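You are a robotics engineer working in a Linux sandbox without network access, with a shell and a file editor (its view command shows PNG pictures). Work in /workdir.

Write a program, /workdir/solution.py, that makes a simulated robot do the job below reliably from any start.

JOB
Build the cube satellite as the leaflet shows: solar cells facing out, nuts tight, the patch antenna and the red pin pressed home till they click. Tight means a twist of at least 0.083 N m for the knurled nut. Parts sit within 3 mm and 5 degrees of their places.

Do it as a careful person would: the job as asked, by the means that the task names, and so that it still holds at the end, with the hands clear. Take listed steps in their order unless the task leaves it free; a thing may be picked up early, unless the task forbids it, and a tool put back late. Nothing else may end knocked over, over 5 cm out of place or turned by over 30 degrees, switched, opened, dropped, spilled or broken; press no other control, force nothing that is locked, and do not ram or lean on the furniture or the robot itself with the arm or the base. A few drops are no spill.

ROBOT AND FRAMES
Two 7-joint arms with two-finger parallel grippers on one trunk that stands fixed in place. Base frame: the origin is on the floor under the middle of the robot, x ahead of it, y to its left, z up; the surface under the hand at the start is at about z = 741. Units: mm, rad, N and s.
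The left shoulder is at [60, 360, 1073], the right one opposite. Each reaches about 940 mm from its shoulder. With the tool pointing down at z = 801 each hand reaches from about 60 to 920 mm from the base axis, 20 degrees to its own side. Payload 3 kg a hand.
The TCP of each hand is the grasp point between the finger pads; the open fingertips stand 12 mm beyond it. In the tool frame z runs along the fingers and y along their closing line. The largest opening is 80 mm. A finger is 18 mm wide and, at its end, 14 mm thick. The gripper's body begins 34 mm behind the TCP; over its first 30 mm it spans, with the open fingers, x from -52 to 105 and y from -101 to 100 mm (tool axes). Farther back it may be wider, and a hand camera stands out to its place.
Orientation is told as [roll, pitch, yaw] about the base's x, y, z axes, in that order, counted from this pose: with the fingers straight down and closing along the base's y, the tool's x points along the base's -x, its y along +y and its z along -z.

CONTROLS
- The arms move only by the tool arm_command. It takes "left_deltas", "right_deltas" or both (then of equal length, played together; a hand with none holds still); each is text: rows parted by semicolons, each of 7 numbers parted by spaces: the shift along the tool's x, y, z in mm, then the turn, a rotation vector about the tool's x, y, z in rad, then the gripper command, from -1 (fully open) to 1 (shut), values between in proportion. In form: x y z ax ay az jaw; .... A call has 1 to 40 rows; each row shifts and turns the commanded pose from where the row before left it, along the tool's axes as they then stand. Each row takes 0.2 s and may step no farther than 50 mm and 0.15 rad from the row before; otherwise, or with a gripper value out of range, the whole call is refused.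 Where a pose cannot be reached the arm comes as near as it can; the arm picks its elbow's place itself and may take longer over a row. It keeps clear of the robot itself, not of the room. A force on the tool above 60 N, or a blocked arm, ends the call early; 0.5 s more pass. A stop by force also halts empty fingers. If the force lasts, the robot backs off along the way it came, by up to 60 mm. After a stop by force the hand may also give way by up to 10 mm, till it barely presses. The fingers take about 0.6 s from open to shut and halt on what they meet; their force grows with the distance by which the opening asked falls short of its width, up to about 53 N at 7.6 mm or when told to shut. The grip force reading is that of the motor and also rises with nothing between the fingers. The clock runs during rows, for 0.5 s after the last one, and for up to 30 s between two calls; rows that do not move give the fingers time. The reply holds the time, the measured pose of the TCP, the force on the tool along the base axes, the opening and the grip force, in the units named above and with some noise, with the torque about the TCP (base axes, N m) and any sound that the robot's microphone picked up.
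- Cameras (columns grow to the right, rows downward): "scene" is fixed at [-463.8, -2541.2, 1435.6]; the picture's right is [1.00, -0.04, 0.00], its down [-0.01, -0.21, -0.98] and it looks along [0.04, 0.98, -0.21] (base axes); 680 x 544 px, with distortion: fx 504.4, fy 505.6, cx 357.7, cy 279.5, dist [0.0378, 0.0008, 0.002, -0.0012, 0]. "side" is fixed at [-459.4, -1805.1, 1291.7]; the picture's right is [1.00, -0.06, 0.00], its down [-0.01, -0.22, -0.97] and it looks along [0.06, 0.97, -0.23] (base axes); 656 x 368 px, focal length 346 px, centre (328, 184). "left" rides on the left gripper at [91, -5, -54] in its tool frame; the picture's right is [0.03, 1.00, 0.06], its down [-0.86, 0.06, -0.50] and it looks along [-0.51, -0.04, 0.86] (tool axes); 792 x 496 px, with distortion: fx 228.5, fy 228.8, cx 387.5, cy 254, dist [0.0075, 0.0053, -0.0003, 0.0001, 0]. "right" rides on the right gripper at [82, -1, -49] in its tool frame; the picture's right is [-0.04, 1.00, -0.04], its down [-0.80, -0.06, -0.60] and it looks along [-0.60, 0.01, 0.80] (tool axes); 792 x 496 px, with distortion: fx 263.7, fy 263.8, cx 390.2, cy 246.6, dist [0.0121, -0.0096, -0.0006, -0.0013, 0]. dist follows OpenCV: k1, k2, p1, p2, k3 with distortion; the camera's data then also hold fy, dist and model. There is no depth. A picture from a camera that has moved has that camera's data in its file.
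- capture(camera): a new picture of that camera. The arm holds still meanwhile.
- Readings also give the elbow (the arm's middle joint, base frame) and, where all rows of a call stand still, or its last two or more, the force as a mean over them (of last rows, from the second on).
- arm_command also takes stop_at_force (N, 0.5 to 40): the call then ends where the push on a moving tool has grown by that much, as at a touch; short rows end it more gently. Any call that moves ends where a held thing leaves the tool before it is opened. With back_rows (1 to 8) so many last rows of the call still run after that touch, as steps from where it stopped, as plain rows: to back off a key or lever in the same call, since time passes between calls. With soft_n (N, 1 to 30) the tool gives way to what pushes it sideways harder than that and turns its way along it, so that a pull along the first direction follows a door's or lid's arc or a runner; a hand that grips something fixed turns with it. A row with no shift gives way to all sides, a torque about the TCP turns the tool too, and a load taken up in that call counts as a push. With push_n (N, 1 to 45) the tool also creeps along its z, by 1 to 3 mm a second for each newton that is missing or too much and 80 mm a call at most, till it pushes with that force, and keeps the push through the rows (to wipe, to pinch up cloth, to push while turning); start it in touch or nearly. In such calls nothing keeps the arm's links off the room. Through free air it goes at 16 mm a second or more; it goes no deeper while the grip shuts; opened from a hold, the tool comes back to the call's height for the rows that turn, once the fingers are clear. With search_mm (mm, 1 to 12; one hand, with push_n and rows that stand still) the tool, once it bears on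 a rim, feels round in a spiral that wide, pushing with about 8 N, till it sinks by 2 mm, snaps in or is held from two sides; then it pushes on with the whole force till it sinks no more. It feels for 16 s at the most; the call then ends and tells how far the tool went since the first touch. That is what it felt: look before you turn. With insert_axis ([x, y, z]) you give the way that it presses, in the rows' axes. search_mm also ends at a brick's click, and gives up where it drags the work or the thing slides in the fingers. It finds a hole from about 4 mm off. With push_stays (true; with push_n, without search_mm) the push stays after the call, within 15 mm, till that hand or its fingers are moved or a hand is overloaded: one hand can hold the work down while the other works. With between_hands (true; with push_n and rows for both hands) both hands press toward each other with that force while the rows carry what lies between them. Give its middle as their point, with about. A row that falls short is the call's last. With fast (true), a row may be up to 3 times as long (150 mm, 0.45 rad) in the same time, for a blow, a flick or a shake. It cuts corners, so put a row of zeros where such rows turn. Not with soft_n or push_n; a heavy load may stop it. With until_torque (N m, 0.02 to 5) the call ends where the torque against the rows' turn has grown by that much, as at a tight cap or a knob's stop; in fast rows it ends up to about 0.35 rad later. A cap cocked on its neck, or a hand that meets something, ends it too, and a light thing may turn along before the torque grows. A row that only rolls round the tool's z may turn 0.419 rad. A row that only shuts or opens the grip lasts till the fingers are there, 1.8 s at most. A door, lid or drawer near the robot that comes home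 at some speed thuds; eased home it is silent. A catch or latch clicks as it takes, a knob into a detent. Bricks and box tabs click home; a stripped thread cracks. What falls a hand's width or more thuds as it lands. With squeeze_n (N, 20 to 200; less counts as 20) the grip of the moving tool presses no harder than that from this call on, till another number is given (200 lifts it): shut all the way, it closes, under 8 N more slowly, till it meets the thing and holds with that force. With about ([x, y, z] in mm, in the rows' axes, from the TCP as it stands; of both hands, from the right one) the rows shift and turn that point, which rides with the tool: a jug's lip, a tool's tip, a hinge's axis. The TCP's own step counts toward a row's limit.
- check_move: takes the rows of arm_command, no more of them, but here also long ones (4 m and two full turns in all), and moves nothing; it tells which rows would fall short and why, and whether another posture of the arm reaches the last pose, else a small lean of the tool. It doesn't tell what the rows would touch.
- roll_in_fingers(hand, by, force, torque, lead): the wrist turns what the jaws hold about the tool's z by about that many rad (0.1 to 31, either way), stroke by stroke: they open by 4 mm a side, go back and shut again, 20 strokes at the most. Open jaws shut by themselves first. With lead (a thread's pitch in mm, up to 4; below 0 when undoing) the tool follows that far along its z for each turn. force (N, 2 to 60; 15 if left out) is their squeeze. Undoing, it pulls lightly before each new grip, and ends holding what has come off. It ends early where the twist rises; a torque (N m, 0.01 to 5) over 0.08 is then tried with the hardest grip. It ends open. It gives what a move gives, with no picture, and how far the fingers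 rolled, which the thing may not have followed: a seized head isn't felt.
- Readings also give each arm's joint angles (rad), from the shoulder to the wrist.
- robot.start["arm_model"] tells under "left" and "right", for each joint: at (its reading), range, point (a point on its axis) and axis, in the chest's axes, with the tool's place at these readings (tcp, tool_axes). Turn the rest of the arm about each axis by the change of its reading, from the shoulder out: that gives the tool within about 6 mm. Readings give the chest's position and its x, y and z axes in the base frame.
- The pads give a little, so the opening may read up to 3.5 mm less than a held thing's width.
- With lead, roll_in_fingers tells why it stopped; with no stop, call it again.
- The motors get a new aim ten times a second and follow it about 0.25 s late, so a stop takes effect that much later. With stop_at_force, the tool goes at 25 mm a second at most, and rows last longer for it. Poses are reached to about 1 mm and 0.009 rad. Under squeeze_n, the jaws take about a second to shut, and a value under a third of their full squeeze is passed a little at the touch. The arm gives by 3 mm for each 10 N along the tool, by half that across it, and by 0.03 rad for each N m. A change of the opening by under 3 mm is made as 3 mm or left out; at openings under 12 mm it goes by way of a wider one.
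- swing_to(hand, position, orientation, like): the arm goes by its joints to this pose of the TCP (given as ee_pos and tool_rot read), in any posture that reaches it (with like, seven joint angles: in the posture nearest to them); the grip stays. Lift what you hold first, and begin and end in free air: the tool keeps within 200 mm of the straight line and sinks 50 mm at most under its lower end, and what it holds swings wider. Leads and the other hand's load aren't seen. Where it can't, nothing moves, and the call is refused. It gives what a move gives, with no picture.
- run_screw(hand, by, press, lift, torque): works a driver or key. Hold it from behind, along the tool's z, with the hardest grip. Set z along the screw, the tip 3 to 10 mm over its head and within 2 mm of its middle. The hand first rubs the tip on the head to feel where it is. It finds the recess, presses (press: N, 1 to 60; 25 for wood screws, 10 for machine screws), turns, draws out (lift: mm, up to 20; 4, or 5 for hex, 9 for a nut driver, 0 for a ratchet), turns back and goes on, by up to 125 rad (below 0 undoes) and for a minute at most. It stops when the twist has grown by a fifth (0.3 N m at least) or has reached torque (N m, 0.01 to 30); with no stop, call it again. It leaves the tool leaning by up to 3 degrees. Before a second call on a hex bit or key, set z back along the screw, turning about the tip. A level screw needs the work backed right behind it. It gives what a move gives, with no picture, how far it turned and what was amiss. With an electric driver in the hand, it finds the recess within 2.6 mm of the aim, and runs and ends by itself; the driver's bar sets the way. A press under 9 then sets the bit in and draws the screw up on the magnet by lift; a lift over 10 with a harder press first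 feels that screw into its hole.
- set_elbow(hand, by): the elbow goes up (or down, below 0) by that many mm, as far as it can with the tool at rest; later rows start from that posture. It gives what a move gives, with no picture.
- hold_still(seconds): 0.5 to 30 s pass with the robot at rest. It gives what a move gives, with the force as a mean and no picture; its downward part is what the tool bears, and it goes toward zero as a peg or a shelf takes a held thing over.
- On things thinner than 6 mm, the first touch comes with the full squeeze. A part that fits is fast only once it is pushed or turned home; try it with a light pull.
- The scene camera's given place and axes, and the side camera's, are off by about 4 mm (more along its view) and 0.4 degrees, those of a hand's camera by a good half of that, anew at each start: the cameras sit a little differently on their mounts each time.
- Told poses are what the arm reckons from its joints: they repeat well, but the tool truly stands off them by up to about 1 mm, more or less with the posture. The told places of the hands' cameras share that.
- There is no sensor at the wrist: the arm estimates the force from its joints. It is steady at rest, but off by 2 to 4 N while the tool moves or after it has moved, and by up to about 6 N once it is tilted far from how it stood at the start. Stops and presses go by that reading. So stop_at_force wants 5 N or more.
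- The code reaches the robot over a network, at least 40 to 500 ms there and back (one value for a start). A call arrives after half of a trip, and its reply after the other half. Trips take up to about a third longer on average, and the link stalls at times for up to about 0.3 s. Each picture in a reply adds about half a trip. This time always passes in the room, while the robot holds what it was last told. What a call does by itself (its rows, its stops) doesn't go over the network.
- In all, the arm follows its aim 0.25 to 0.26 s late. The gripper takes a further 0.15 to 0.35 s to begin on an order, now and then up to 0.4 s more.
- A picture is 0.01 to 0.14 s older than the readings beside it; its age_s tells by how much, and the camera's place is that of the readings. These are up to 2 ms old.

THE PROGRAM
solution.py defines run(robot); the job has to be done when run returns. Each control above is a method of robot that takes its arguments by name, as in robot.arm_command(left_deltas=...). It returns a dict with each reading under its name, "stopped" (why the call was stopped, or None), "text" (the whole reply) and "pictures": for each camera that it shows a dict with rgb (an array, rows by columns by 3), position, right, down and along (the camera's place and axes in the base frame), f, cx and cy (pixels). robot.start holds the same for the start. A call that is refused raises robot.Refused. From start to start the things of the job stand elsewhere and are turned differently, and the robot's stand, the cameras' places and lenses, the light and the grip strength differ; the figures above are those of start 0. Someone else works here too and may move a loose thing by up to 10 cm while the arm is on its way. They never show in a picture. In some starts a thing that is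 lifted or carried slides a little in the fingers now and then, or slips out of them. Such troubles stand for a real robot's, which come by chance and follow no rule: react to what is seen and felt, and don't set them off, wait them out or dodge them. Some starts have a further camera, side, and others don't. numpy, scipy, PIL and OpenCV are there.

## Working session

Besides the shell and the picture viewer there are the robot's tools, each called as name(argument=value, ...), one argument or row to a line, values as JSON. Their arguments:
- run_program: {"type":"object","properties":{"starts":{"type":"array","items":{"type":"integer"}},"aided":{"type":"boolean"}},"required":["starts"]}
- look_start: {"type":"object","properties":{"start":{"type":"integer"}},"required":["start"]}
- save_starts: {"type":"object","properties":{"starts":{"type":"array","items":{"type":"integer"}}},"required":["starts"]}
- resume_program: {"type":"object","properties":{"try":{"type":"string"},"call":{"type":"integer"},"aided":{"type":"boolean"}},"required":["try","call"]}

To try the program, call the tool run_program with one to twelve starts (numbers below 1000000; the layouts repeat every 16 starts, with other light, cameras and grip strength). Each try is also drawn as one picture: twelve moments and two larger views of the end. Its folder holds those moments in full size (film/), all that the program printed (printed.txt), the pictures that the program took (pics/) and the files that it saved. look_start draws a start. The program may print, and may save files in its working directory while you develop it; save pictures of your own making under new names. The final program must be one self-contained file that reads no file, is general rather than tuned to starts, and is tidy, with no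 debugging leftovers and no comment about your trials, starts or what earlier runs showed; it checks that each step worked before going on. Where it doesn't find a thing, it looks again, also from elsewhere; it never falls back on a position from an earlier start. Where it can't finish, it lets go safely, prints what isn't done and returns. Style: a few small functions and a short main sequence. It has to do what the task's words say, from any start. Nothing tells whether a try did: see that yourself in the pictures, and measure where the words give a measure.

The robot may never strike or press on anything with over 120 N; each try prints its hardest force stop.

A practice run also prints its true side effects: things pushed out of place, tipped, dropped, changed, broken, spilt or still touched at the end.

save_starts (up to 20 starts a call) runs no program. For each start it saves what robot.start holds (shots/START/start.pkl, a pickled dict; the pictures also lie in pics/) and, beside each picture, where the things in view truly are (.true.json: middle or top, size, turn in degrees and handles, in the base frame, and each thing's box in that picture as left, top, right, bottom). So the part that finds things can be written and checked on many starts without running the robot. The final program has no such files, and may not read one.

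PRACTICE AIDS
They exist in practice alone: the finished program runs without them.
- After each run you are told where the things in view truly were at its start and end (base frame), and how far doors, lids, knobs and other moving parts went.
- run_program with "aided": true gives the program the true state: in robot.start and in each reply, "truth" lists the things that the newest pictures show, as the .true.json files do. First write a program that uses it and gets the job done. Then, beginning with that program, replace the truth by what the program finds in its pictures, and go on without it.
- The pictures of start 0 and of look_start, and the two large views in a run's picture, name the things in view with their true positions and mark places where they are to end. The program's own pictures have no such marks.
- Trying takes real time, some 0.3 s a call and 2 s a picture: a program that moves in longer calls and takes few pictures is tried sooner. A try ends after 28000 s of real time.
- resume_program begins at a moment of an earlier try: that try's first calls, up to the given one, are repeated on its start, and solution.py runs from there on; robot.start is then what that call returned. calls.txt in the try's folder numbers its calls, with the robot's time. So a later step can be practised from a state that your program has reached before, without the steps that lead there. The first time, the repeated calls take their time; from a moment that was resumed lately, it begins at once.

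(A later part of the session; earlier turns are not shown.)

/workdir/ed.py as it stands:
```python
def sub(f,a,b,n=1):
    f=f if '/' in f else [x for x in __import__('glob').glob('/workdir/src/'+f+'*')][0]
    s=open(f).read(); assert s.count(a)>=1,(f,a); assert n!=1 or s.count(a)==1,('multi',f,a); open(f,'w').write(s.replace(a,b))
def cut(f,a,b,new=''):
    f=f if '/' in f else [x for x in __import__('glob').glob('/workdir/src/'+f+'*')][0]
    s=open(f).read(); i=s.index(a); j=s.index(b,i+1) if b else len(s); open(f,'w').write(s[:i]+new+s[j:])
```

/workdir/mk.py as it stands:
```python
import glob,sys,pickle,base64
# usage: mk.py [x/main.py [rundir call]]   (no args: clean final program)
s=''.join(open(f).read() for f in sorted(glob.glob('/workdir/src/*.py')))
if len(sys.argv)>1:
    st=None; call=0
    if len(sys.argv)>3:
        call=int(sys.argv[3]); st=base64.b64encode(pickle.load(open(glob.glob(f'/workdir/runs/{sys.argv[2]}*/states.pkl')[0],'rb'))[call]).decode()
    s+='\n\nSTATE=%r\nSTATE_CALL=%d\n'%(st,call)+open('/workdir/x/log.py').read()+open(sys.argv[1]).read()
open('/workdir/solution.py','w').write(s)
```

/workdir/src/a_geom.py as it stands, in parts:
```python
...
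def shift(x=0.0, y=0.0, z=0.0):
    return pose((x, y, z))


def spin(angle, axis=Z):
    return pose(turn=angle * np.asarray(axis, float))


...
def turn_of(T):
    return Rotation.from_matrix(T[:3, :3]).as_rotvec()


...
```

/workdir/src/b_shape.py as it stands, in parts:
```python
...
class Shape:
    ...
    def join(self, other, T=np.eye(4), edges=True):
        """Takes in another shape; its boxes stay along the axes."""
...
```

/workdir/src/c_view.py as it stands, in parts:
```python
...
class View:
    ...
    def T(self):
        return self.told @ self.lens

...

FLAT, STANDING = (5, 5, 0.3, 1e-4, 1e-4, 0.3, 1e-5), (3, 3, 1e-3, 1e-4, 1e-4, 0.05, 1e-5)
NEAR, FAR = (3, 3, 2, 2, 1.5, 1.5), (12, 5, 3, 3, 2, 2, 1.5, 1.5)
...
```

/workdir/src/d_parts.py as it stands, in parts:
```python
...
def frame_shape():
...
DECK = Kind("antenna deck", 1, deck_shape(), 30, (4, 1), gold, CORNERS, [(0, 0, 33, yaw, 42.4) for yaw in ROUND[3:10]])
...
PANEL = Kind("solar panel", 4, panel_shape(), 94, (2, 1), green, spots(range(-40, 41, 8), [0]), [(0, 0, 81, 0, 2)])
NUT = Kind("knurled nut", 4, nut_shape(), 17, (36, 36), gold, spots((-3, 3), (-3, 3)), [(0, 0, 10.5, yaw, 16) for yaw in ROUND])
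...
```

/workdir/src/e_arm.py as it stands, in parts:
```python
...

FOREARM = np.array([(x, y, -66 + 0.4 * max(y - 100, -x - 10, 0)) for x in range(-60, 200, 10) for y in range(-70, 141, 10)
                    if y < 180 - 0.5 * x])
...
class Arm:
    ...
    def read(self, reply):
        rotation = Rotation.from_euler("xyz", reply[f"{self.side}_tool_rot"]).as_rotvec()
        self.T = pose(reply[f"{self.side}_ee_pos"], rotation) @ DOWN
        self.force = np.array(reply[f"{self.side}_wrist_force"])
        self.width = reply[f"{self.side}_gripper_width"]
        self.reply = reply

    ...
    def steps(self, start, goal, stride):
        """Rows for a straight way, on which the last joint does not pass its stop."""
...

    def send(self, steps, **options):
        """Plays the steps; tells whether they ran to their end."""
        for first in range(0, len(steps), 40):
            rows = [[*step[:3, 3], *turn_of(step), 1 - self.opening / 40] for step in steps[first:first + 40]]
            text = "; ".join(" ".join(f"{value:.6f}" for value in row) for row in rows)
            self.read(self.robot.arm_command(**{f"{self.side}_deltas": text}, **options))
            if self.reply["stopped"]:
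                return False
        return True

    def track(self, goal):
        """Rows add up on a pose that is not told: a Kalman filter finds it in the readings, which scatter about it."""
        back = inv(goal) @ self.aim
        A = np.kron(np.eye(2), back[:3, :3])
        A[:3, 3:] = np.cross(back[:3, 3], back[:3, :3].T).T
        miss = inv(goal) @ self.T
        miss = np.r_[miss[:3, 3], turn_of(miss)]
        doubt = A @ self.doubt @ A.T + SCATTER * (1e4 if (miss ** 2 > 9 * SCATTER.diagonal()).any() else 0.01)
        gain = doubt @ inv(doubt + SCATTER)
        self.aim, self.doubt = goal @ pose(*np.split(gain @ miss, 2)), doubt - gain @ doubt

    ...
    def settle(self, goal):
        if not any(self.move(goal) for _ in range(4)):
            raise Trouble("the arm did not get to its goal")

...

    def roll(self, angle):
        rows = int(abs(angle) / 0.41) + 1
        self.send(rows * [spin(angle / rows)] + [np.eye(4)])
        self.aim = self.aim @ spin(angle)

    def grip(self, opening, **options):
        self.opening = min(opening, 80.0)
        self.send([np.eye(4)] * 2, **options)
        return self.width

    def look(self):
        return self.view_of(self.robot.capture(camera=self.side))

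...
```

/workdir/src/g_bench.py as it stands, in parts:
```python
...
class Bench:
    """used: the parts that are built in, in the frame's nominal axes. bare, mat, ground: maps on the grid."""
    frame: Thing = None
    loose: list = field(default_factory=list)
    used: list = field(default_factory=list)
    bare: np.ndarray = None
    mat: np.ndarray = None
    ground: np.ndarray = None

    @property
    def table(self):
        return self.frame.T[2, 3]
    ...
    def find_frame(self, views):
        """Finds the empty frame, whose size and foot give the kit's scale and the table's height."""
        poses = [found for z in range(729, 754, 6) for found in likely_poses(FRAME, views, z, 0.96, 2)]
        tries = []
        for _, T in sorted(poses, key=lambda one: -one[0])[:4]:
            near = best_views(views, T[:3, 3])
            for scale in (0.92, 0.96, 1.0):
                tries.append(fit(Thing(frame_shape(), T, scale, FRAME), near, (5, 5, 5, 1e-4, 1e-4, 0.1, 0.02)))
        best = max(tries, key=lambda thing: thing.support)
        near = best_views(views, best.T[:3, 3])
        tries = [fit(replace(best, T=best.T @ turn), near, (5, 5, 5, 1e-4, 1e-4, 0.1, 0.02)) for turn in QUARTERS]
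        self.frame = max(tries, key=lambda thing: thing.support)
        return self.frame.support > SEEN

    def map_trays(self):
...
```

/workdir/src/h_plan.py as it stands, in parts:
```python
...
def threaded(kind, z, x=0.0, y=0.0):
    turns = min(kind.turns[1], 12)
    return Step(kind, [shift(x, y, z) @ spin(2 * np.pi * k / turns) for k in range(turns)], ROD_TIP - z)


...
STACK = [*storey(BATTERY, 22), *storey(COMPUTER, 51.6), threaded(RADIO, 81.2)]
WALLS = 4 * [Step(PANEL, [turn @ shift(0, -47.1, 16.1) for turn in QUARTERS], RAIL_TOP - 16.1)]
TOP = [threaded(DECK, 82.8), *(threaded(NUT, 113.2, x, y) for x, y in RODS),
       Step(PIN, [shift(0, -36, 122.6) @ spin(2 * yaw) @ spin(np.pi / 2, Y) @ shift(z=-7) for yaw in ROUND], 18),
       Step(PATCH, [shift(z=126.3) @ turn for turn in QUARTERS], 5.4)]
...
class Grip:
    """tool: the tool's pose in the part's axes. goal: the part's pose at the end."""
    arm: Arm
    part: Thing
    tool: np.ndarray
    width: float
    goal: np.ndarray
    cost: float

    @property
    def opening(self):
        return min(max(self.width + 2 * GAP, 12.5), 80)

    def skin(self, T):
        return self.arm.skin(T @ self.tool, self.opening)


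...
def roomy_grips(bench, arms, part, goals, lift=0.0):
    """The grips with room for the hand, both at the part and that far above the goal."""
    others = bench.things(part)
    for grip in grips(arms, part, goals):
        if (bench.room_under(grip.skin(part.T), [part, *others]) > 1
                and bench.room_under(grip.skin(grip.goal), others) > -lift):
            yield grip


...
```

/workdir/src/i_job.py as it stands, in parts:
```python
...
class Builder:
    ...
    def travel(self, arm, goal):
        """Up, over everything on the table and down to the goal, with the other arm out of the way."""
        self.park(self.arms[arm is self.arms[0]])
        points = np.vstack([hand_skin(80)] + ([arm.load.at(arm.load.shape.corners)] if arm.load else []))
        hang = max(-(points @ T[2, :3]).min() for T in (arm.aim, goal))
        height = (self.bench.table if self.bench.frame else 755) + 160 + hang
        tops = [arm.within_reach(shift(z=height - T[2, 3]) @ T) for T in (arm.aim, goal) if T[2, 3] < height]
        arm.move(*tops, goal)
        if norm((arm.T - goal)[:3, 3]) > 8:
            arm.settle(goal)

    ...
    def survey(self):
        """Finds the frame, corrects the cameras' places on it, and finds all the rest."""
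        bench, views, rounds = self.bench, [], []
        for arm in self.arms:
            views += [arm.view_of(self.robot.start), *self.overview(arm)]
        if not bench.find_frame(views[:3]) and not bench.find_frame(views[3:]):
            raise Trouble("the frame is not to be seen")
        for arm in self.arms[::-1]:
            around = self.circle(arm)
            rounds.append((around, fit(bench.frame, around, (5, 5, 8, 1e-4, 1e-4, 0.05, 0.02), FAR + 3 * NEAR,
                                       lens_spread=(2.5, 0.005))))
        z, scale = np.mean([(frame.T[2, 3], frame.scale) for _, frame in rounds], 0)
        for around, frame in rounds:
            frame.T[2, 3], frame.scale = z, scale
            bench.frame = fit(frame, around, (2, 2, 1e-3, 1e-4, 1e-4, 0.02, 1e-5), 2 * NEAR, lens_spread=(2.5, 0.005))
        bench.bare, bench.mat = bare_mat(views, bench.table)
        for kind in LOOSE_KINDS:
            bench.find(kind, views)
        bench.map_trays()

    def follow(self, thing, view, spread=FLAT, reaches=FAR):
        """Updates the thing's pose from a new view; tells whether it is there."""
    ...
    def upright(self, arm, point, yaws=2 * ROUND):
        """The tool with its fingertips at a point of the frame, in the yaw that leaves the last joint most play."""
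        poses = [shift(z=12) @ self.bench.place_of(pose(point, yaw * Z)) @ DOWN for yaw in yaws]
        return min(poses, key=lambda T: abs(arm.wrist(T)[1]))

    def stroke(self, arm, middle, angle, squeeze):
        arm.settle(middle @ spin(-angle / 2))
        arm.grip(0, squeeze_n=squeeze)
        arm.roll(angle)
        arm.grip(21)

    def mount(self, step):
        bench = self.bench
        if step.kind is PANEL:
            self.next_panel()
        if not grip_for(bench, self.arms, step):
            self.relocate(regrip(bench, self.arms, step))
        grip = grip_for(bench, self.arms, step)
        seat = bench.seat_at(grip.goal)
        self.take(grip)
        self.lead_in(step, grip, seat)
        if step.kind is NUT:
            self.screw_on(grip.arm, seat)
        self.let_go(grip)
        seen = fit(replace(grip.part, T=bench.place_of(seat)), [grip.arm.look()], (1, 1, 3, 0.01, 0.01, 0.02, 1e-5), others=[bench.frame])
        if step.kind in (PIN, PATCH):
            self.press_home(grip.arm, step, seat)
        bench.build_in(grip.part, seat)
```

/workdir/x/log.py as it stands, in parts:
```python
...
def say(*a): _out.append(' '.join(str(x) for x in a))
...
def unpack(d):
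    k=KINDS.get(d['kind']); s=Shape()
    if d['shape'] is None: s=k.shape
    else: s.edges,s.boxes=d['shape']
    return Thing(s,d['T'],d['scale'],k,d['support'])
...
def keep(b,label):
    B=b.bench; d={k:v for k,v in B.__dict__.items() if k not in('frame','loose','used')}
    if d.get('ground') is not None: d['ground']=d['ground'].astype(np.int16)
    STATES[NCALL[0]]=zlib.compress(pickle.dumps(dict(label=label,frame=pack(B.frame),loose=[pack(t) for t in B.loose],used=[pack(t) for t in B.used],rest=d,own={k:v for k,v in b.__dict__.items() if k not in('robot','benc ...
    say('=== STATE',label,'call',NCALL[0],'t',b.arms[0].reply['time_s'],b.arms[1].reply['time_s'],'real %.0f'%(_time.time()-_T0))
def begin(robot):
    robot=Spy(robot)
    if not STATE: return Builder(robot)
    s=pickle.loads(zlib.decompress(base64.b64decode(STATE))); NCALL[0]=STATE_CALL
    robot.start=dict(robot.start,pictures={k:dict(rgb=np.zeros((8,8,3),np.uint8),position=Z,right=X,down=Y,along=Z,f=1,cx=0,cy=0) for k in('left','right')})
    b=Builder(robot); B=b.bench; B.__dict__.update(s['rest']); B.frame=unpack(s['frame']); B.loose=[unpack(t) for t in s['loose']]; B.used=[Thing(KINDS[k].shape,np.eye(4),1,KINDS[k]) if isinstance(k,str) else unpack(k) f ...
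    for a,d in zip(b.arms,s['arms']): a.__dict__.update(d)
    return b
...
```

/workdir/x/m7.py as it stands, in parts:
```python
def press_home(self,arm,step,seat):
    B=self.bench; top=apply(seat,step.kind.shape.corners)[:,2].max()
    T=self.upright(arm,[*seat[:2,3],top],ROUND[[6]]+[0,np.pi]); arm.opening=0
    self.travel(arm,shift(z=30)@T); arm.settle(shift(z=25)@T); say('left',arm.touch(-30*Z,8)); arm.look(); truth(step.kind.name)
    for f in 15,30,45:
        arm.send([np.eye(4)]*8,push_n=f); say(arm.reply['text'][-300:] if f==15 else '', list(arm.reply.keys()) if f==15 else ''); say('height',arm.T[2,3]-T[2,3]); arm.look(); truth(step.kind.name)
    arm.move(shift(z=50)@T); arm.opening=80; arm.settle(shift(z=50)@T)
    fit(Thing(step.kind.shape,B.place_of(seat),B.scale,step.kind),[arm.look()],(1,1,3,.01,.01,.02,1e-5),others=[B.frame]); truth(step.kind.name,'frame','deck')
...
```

```bash
cd /workdir && python3 - <<'EOF'
from ed import *
sub('h_','threaded(DECK, 82.8), *(threaded(NUT, 113.2, x, y)','threaded(DECK, 83.6), *(threaded(NUT, 114, x, y)')
sub('h_','shift(0, -36, 122.6)','shift(0, -36, 123.4)')
sub('h_','[part, *others]) > 1','[part, *others]) > 0.5')
sub('c_','(3, 3, 1e-3, 1e-4, 1e-4, 0.05, 1e-5)','(3, 3, 0.5, 1e-4, 1e-4, 0.05, 1e-5)')
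sub('g_','''    @property
    def table(self):
        return self.frame.T[2, 3]

''','')
sub('g_','''    frame: Thing = None
''','''    table: float = 755.0
    frame: Thing = None
''')
sub('g_','''        self.frame = max(tries, key=lambda thing: thing.support)
''','''        self.frame = max(tries, key=lambda thing: thing.support)
        self.table = self.frame.T[2, 3]
''')
sub('i_','(self.bench.table if self.bench.frame else 755) + 160','self.bench.table + 160')
sub('i_','''        z, scale = np.mean(''','''        bench.table, scale = np.mean(''')
sub('i_','frame.T[2, 3], frame.scale = z, scale','frame.T[2, 3], frame.scale = bench.table, scale')
sub('/workdir/dev.py',"B.frame=unpack(s['frame']);","B.frame=unpack(s['frame']); B.table=B.frame.T[2,3];")
sub('/workdir/x/log.py',"B.__dict__.update(s['rest']); B.frame=unpack(s['frame']);","B.frame=unpack(s['frame']); B.table=B.frame.T[2,3]; B.__dict__.update(s['rest']);")
cut('e_','    def send(','    def track(','''    def row(self, step):
        """A step is a change of the pose, or a new opening of the fingers."""
        if np.isscalar(step):
            self.opening, step = min(step, 80), REST
        return " ".join(f"{value:.6f}" for value in (*step[:3, 3], *turn_of(step), 1 - self.opening / 40))

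    def send(self, steps, **options):
        """Plays the steps; tells whether they ran to their end."""
        for first in range(0, len(steps), 40):
            rows = "; ".join(map(self.row, steps[first:first + 40]))
            self.read(self.robot.arm_command(**{f"{self.side}_deltas": rows}, **options))
            if self.reply["stopped"]:
                return False
        return True

''')
cut('e_','    def roll(','    def look(','''    def grip(self, opening, **options):
        self.send([opening, REST], **options)
        return self.width

''')
sub('e_','[np.eye(4)]','[REST]',2)
sub('e_','FOREARM = ','REST = np.eye(4)\nFOREARM = ')
cut('i_','    def stroke(','    def mount(')
EOF
cat > x/m6.py <<'EOF'
def yaw(*a):
    t=[t for t in TRUTH[0] if 'nut' in t['name'] and t['centre'][2]>790]; f=[t for t in TRUTH[0] if 'frame' in t['name']]
    say('   nut',*a,[((x['yaw']-f[0]['yaw'])%360,x['foot_top_z']) for x in t],'frame',[(x['centre'],x['yaw']) for x in f],'t',A.reply['time_s'],'real %.0f'%(_time.time()-_T0))
def screw_on(b,a,seat):
    global A
    A=a; B=b.bench; a.grip(21); a.load=None; a.settle(shift(z=1)@a.T)
    M=b.upright(a,seat[:3,3]+13*Z); a.settle(M@spin(-2.4)); a.look(); yaw()
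    for k in range(7):
        n=12 if k<6 else 7
        a.send([0,*n*[spin(.4)],21,*n*[spin(-.4)]],squeeze_n=20); a.track(a.aim); a.look(); yaw()
    keep(b,'down'); b.follow(B.frame,a.look(),STANDING)
    rad=np.arctan2(*seat[1::-1,3]); M=b.upright(a,seat[:3,3]+9.2*Z,[rad,rad+np.pi]); a.settle(shift(z=4)@M@spin(-.5))
    for k in range(7):
        a.settle(M@spin(-.5)); a.send([0 if k else 21,shift(z=6 if k else 0),REST],squeeze_n=200); tz=[]; snd=''
        for i in range(8):
            a.send([spin(.07)]); tz.append(a.reply[a.side+'_ft_torque'][2]); snd+=str(a.reply.get('heard',''))
        f=a.force; a.send([shift(z=-6 if k else 0),REST,21]); a.aim=a.aim@spin(.56); a.look(); yaw(tz,'mean %.3f'%np.mean(tz),f,snd)
Builder.screw_on=screw_on
def main(b):
    B=b.bench; B.frame.shape=frame_shape()
    for st in STACK+TOP[:1]: B.frame.shape.join(st.kind.shape,st.seats[0])
    for s in WALLS[0].seats: B.frame.shape.join(PANEL.shape,s,edges=False)
    b.mount(TOP[1])
EOF
python3 mk.py x/m6.py 013 202
```

```text
(no output)
```

resume_program(
  try="013_start22",
  call=202,
  aided=true,
)

```text
start 22: the program ran to its end; ended at 699 s after 120 calls; force stops 0; side effects: none; picture: runs/024_start22/film.png
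truly, at the start (base frame, mm): satellite frame middle [688.0, 39.0, 809.0], turned -88.0 degrees; battery board middle [886.0, 323.0, 767.0], turned -74.0 degrees; spacer bar middle [830.0, -350.0, 767.0], turned 102.0 degrees; spacer bar middle [809.0, -387.0, 767.0], turned 66.0 degrees; computer board middle [889.0, 186.0, 767.0], turned -55.0 degrees; spacer bar middle [782.0, -433.0, 767.0], turned -88.0 degrees; spacer bar middle [805.0, -471.0, 767.0], turned -55.0 degrees; radio board middle [747.0, 202.0, 761.0], turned -33.0 degrees; antenna deck middle [764.0, 367.0, 776.0], turned -2.0 degrees; solar panel middle [715.0, -170.0, 798.0], turned -94.0 degrees; solar panel middle [747.0, -172.0, 798.0], turned -94.0 degrees; solar panel middle [780.0, -174.0, 798.0], turned -94.0 degrees; solar panel middle [812.0, -177.0, 798.0], turned -94.0 degrees; knurled nut middle [762.0, -332.0, 762.0], turned -23.0 degrees; knurled nut middle [750.0, -363.0, 762.0], turned 69.0 degrees; knurled nut middle [737.0, -391.0, 762.0], turned 107.0 degrees
truly, at the end (base frame, mm): satellite frame middle [686.0, 43.0, 809.0], turned -94.0 degrees; radio board middle [685.0, 42.0, 833.0], turned -94.0 degrees; antenna deck middle [685.0, 42.0, 850.0], turned -94.0 degrees; solar panel middle [642.0, 46.0, 809.0], turned -94.0 degrees; solar panel middle [683.0, -1.0, 809.0], turned -4.0 degrees; solar panel middle [689.0, 86.0, 809.0], turned 176.0 degrees; knurled nut middle [762.0, -332.0, 762.0], turned -23.0 degrees; knurled nut middle [750.0, -363.0, 762.0], turned 69.0 degrees; knurled nut middle [737.0, -391.0, 762.0], turned 107.0 degrees; knurled nut middle [715.0, 71.0, 863.0], turned -46.0 degrees; patch antenna middle [678.0, -373.0, 759.0], turned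 75.0 degrees; safety pin middle [851.0, -29.0, 756.0], turned -90.0 degrees; pink kit tray middle [826.0, 269.0, 756.0], turned -97.0 degrees; panel rack middle [740.0, -172.0, 761.0], turned -94.0 degrees; leaflet middle [1081.0, 58.0, 874.0], turned -88.0 degrees
```

```bash
cd /workdir && grep -v "view\|^#" runs/024*/log.txt | tr -s ' ' | cut -c1-330 | head -90; grep heard runs/024*/log.txt | tr -s ' ' | cut -c1-260 | head -5
```

```text
 fit 0 follow knurled nut [0] sup 0.68 at [ 727.93 -440.95 753.97] 0.0 moved [ 0.02 -0.06 -0. ] [0. 0. 0.01]
 fit 1 follow knurled nut [0] sup 0.73 at [ 728.36 -441.52 753.98] 0.0 moved [ 0.45 -0.63 0.01] [0. 0. 0.01]
 fit 2 inspect knurled nut [1] sup 0.62 at [714.47 69.86 888.84] -117.2 moved [ 0.11 0. -0.01] [-0. 0. 0.]
 fit 3 follow frame [1] sup 0.74 at [688.5 37.97 750.38] -87.5 moved [0.99 0.29 0.27] [-0. 0. 0.03]
 fit 4 follow frame [1] sup 0.72 at [688.52 37.85 750.41] -87.5 moved [1.11 0.3 0.3 ] [-0. 0. 0.02]
 nut [(217.0, [859.0, 875.0])] frame [([688.0, 39.0, 809.0], -88.0)] t 523.0 real 36
 nut [(302.0, [858.0, 874.0])] frame [([687.0, 38.0, 809.0], -88.0)] t 530.9 real 60
 nut [(28.0, [858.0, 874.0])] frame [([687.0, 39.0, 809.0], -89.0)] t 538.7 real 83
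 nut [(113.0, [857.0, 873.0])] frame [([687.0, 38.0, 809.0], -89.0)] t 546.5 real 108
 nut [(198.0, [857.0, 873.0])] frame [([687.0, 39.0, 809.0], -89.0)] t 554.4 real 129
 nut [(284.0, [856.0, 872.0])] frame [([687.0, 39.0, 809.0], -89.0)] t 562.4 real 152
 nut [(11.0, [856.0, 872.0])] frame [([687.0, 39.0, 809.0], -89.0)] t 570.2 real 169
 nut [(211.0, [856.0, 871.0])] frame [([687.0, 39.0, 809.0], -89.0)] t 575.9 real 182
=== STATE down call 231 t 490.9 575.9 real 182
 fit 5 follow frame [10] sup 0.59 at [687.68 38.09 750.47] -88.3 moved [-0.16 -0.81 0.09] [ 0. -0. -0.83]
 fit 6 follow frame [10] sup 0.61 at [687.6 38.26 750.57] -88.4 moved [-0.34 -0.88 0.2 ] [ 0. 0. -0.95]
 nut [-0.13, -0.03, 0.04, -0.04, 0.01, -0.07, 0.05, 0.12] mean -0.006 [-0.7 0.8 -1.2] [(211.0, [856.0, 871.0])] frame [([687.0, 39.0, 809.0], -89.0)] t 598.0 real 196
 nut [0.02, -0.12, -0.07, 0.02, 0.07, -0.05, 0.12, -0.13] mean -0.018 [-5.3 -3.1 10.1] [(179.0, [855.0, 871.0])] frame [([688.0, 40.0, 809.0], -89.0)] t 613.6 real 240
 nut [-0.06, -0.05, -0.05, 0.11, 0.06, 0.03, -0.05, 0.08] mean 0.009 [-3.5 0.8 9.3] [(148.0, [855.0, 871.0])] frame [([688.0, 40.0, 809.0], -89.0)] t 629.2 real 284
 nut [-0.05, -0.01, 0.08, 0.0, 0.07, 0.21, 0.05, 0.18] mean 0.066 [-0.6 0.9 10. ] [(117.0, [855.0, 871.0])] frame [([687.0, 40.0, 809.0], -90.0)] t 644.6 real 325
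 nut [0.18, 0.02, 0.11, 0.07, 0.2, 0.08, 0.15, 0.18] mean 0.124 [-1.4 1. 9.4] [(86.0, [855.0, 871.0])] frame [([687.0, 41.0, 809.0], -90.0)] t 660.3 real 366
 nut [0.15, 0.12, -0.03, 0.13, 0.11, 0.21, 0.08, 0.08] mean 0.106 [-3.1 0.1 9.2] [(68.0, [855.0, 871.0])] frame [([687.0, 41.0, 809.0], -91.0)] t 676.1 real 411
 nut [0.25, 0.29, 0.18, 0.2, 0.19, 0.18, 0.13, 0.2] mean 0.203 [-1.8 0.6 8.3] [(48.0, [855.0, 871.0])] frame [([686.0, 43.0, 809.0], -94.0)] t 692.0 real 454
 fit 7 mount knurled nut [18] sup 0.67 at [714.68 69.65 856.76] -118.4 moved [-0.14 0.09 0.63] [ 0.01 -0.03 -0. ]
```

```bash
cd /workdir && ls && wc -l src/*.py && cat src/a_geom.py src/b_shape.py
```

```text
benches.pkl
big.py
bundle.py
cal0.pkl
cal0b.pkl
cal0l.pkl
cals.pkl
cals2.pkl
d1.py
dev.py
ed.py
lg.sh
lib0.py
mk.py
ov.py
pics
runs
shots
solution.py
src
src_ctx3
start0
t1.py
t2.py
t3.py
t4.py
t5.py
t6.py
t7.py
t8.py
t9.py
truth_all.txt
u1.py
u2.py
u3.py
u4.py
u5.py
u6.py
v
vis0.py
x
   69 src/a_geom.py
  100 src/b_shape.py
  163 src/c_view.py
  168 src/d_parts.py
  136 src/e_arm.py
  103 src/f_find.py
  117 src/g_bench.py
  257 src/h_plan.py
  184 src/i_job.py
 1297 total
"""Builds the cube satellite with two arms, guided by the hand cameras."""
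from contextlib import contextmanager
from dataclasses import dataclass, field, replace
from functools import cached_property, lru_cache
from itertools import product

import cv2
import numpy as np
from scipy import ndimage
from scipy.spatial.transform import Rotation

X, Y, Z = np.eye(3)


class Trouble(Exception):
    """A step that did not work out."""


# ---------------------------------------------------------------- poses (4 x 4, mm)

def pose(position=(0, 0, 0), turn=(0, 0, 0)):
    T = np.eye(4)
    T[:3, :3], T[:3, 3] = cv2.Rodrigues(np.array(turn, float))[0], position
    return T


def shift(x=0.0, y=0.0, z=0.0):
    return pose((x, y, z))


def spin(angle, axis=Z):
    return pose(turn=angle * np.asarray(axis, float))


def inv(T):
    return np.linalg.inv(T)


def apply(T, points):
    return np.asarray(points, float) @ T[:3, :3].T + T[:3, 3]


def turn_of(T):
    return Rotation.from_matrix(T[:3, :3]).as_rotvec()


def yaw_of(T):
    return np.arctan2(T[1, 0], T[0, 0])


def norm(v):
    return np.linalg.norm(v, axis=-1)


def unit(v):
    return v / np.maximum(norm(v), 1e-9)[..., None]


def wrap(angle, period=2 * np.pi):
    return (angle + period / 2) % period - period / 2


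def between(start, goal, number):
    way, turn = (goal - start)[:3, 3], turn_of(goal @ inv(start))
    return np.array([pose(start[:3, 3] + t * way, t * turn) @ shift(*-start[:3, 3]) @ start
                     for t in np.linspace(0, 1, number)])


DOWN = spin(np.pi, Y)


# ---------------------------------------------------------------- shapes as edges and solid boxes

class Shape:
    """Edge samples (point, tangent, side seen from, outline radius) and boxes that hide things."""

    def __init__(self, pitch=2.5):
        self.pitch, self.edges, self.boxes = pitch, np.zeros((0, 10)), np.zeros((0, 2, 3))

    def add(self, points, tangent, side, radius=0.0):
        columns = [np.broadcast_to(c, points.shape) for c in (points, tangent, side)]
        self.edges = np.vstack([self.edges, np.hstack(columns + [np.full((len(points), 1), radius)])])
        return self

    def line(self, a, b, side=0.0, radius=0.0):
        a, b = np.array(a, float), np.array(b, float)
        n = max(1, round(norm(b - a) / self.pitch))
        return self.add(a + np.outer((np.arange(n) + 0.5) / n, b - a), unit(b - a), side, radius)

    def ring(self, x, y, z, r, side=0):
        """A level circle: all of it, or only its near (side 1) or far (side -1) half as seen."""
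        angle = np.linspace(0, 2 * np.pi, max(12, 2 * round(np.pi * r / self.pitch)), endpoint=False)
        out = np.outer(np.cos(angle), X) + np.outer(np.sin(angle), Y)
        return self.add([x, y, z] + r * out, np.cross(Z, out), side * out)

    def rect(self, xs, ys, z, side=0):
        for sign, x, y in zip((-1, 1), sorted(xs), sorted(ys)):
            self.line((x, ys[0], z), (x, ys[1], z), side * sign * X)
            self.line((xs[0], y, z), (xs[1], y, z), side * sign * Y)
        return self

    def solid(self, xs, ys, zs):
        self.boxes = np.concatenate([self.boxes, [np.sort([xs, ys, zs]).T]])
        return self

    def box(self, xs, ys, zs, plain=False):
        """A plain box has no visible edge between its top and its sides."""
        for x in xs:
            for y in ys:
                self.line((x, y, zs[0]), (x, y, zs[1]))
        return self.rect(xs, ys, zs[1], -plain).rect(xs, ys, zs[0], 1).solid(xs, ys, zs)

    def barrel(self, x, y, r, zs):
        for side in (-r, r):
            self.line((x, y, zs[0]), (x, y, zs[1]), radius=side)
        return self.solid((x - 0.7 * r, x + 0.7 * r), (y - 0.7 * r, y + 0.7 * r), zs)

    def drum(self, x, y, r, zs, plain=False):
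        return self.ring(x, y, zs[1], r, -plain).ring(x, y, zs[0], r, 1).barrel(x, y, r, zs)

    def join(self, other, T=np.eye(4), edges=True):
        """Takes in another shape; its boxes stay along the axes."""
        if edges:
            e = other.edges
            turned = (e[:, 3:9].reshape(-1, 2, 3) @ T[:3, :3].T).reshape(-1, 6)
            self.edges = np.vstack([self.edges, np.hstack([apply(T, e[:, :3]), turned, e[:, 9:]])])
        middles, halves = apply(T, other.boxes.mean(1)), np.ptp(other.boxes, axis=1) @ T[:3, :3].T ** 2 / 2
        self.boxes = np.concatenate([self.boxes, np.stack([middles - halves, middles + halves], 1)])
        return self

    @property
    def corners(self):
        return self.boxes[:, np.indices((2, 2, 2)).reshape(3, -1).T, [0, 1, 2]].reshape(-1, 3)

    @cached_property
    def radius(self):
        return norm(self.corners[:, :2]).max()

    def hides(self, points, eye):
        """Which points lie behind a box, as seen from the eye (all in the shape's own axes)."""
        with np.errstate(divide="ignore", invalid="ignore"):
            t = (self.boxes[None] + [[0.15], [-0.15]] - points[:, None, None]) / (eye - points)[:, None, None]
        enter, leave = t.min(2).max(2), t.max(2).min(2)
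        return ((enter < leave) & (leave > 0) & (enter < 1)).any(1)


def hand_shape(opening):
    """The hand in tool axes, a little oversize."""
    hand = Shape().solid((-34, 31), (-104, 104), (-125, -35))
    for side in (-1, 1):
        inner = side * (opening / 2 - 1.5)
        hand.solid((-11, 11), (inner, inner + side * 19), (-12, 13))
        hand.solid((-13, 13), (inner + side * 2, inner + side * 31), (-40, -8))
    return hand


def lattice(xs, ys, zs):
    return np.stack(np.meshgrid(xs, ys, zs), -1).reshape(-1, 3).astype(float)


@lru_cache
def hand_skin(opening):
    """Points on the fingers, the hand, its camera and the wrist, in tool axes."""
    finger = lattice(np.linspace(-9, 9, 6), np.linspace(0, 1, 7), np.linspace(-32, 12, 12))
    finger[:, 1] = opening / 2 + finger[:, 1] * (14 + 0.45 * np.maximum(-4 - finger[:, 2], 0))
    across, middle = np.linspace(-101, 101, 52), range(-32, 33, 4)
    return np.vstack([finger, finger * [1, -1, 1], lattice(middle, across, [-34]), lattice(range(36, 113, 4), middle, [-34]),
                      lattice([-32, 32], across, range(-106, -34, 8)), lattice([-52], middle, [-50, -66, -82, -98]),
                      lattice([-60, 60], range(-48, 49, 8), range(-250, -100, 12))])
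```

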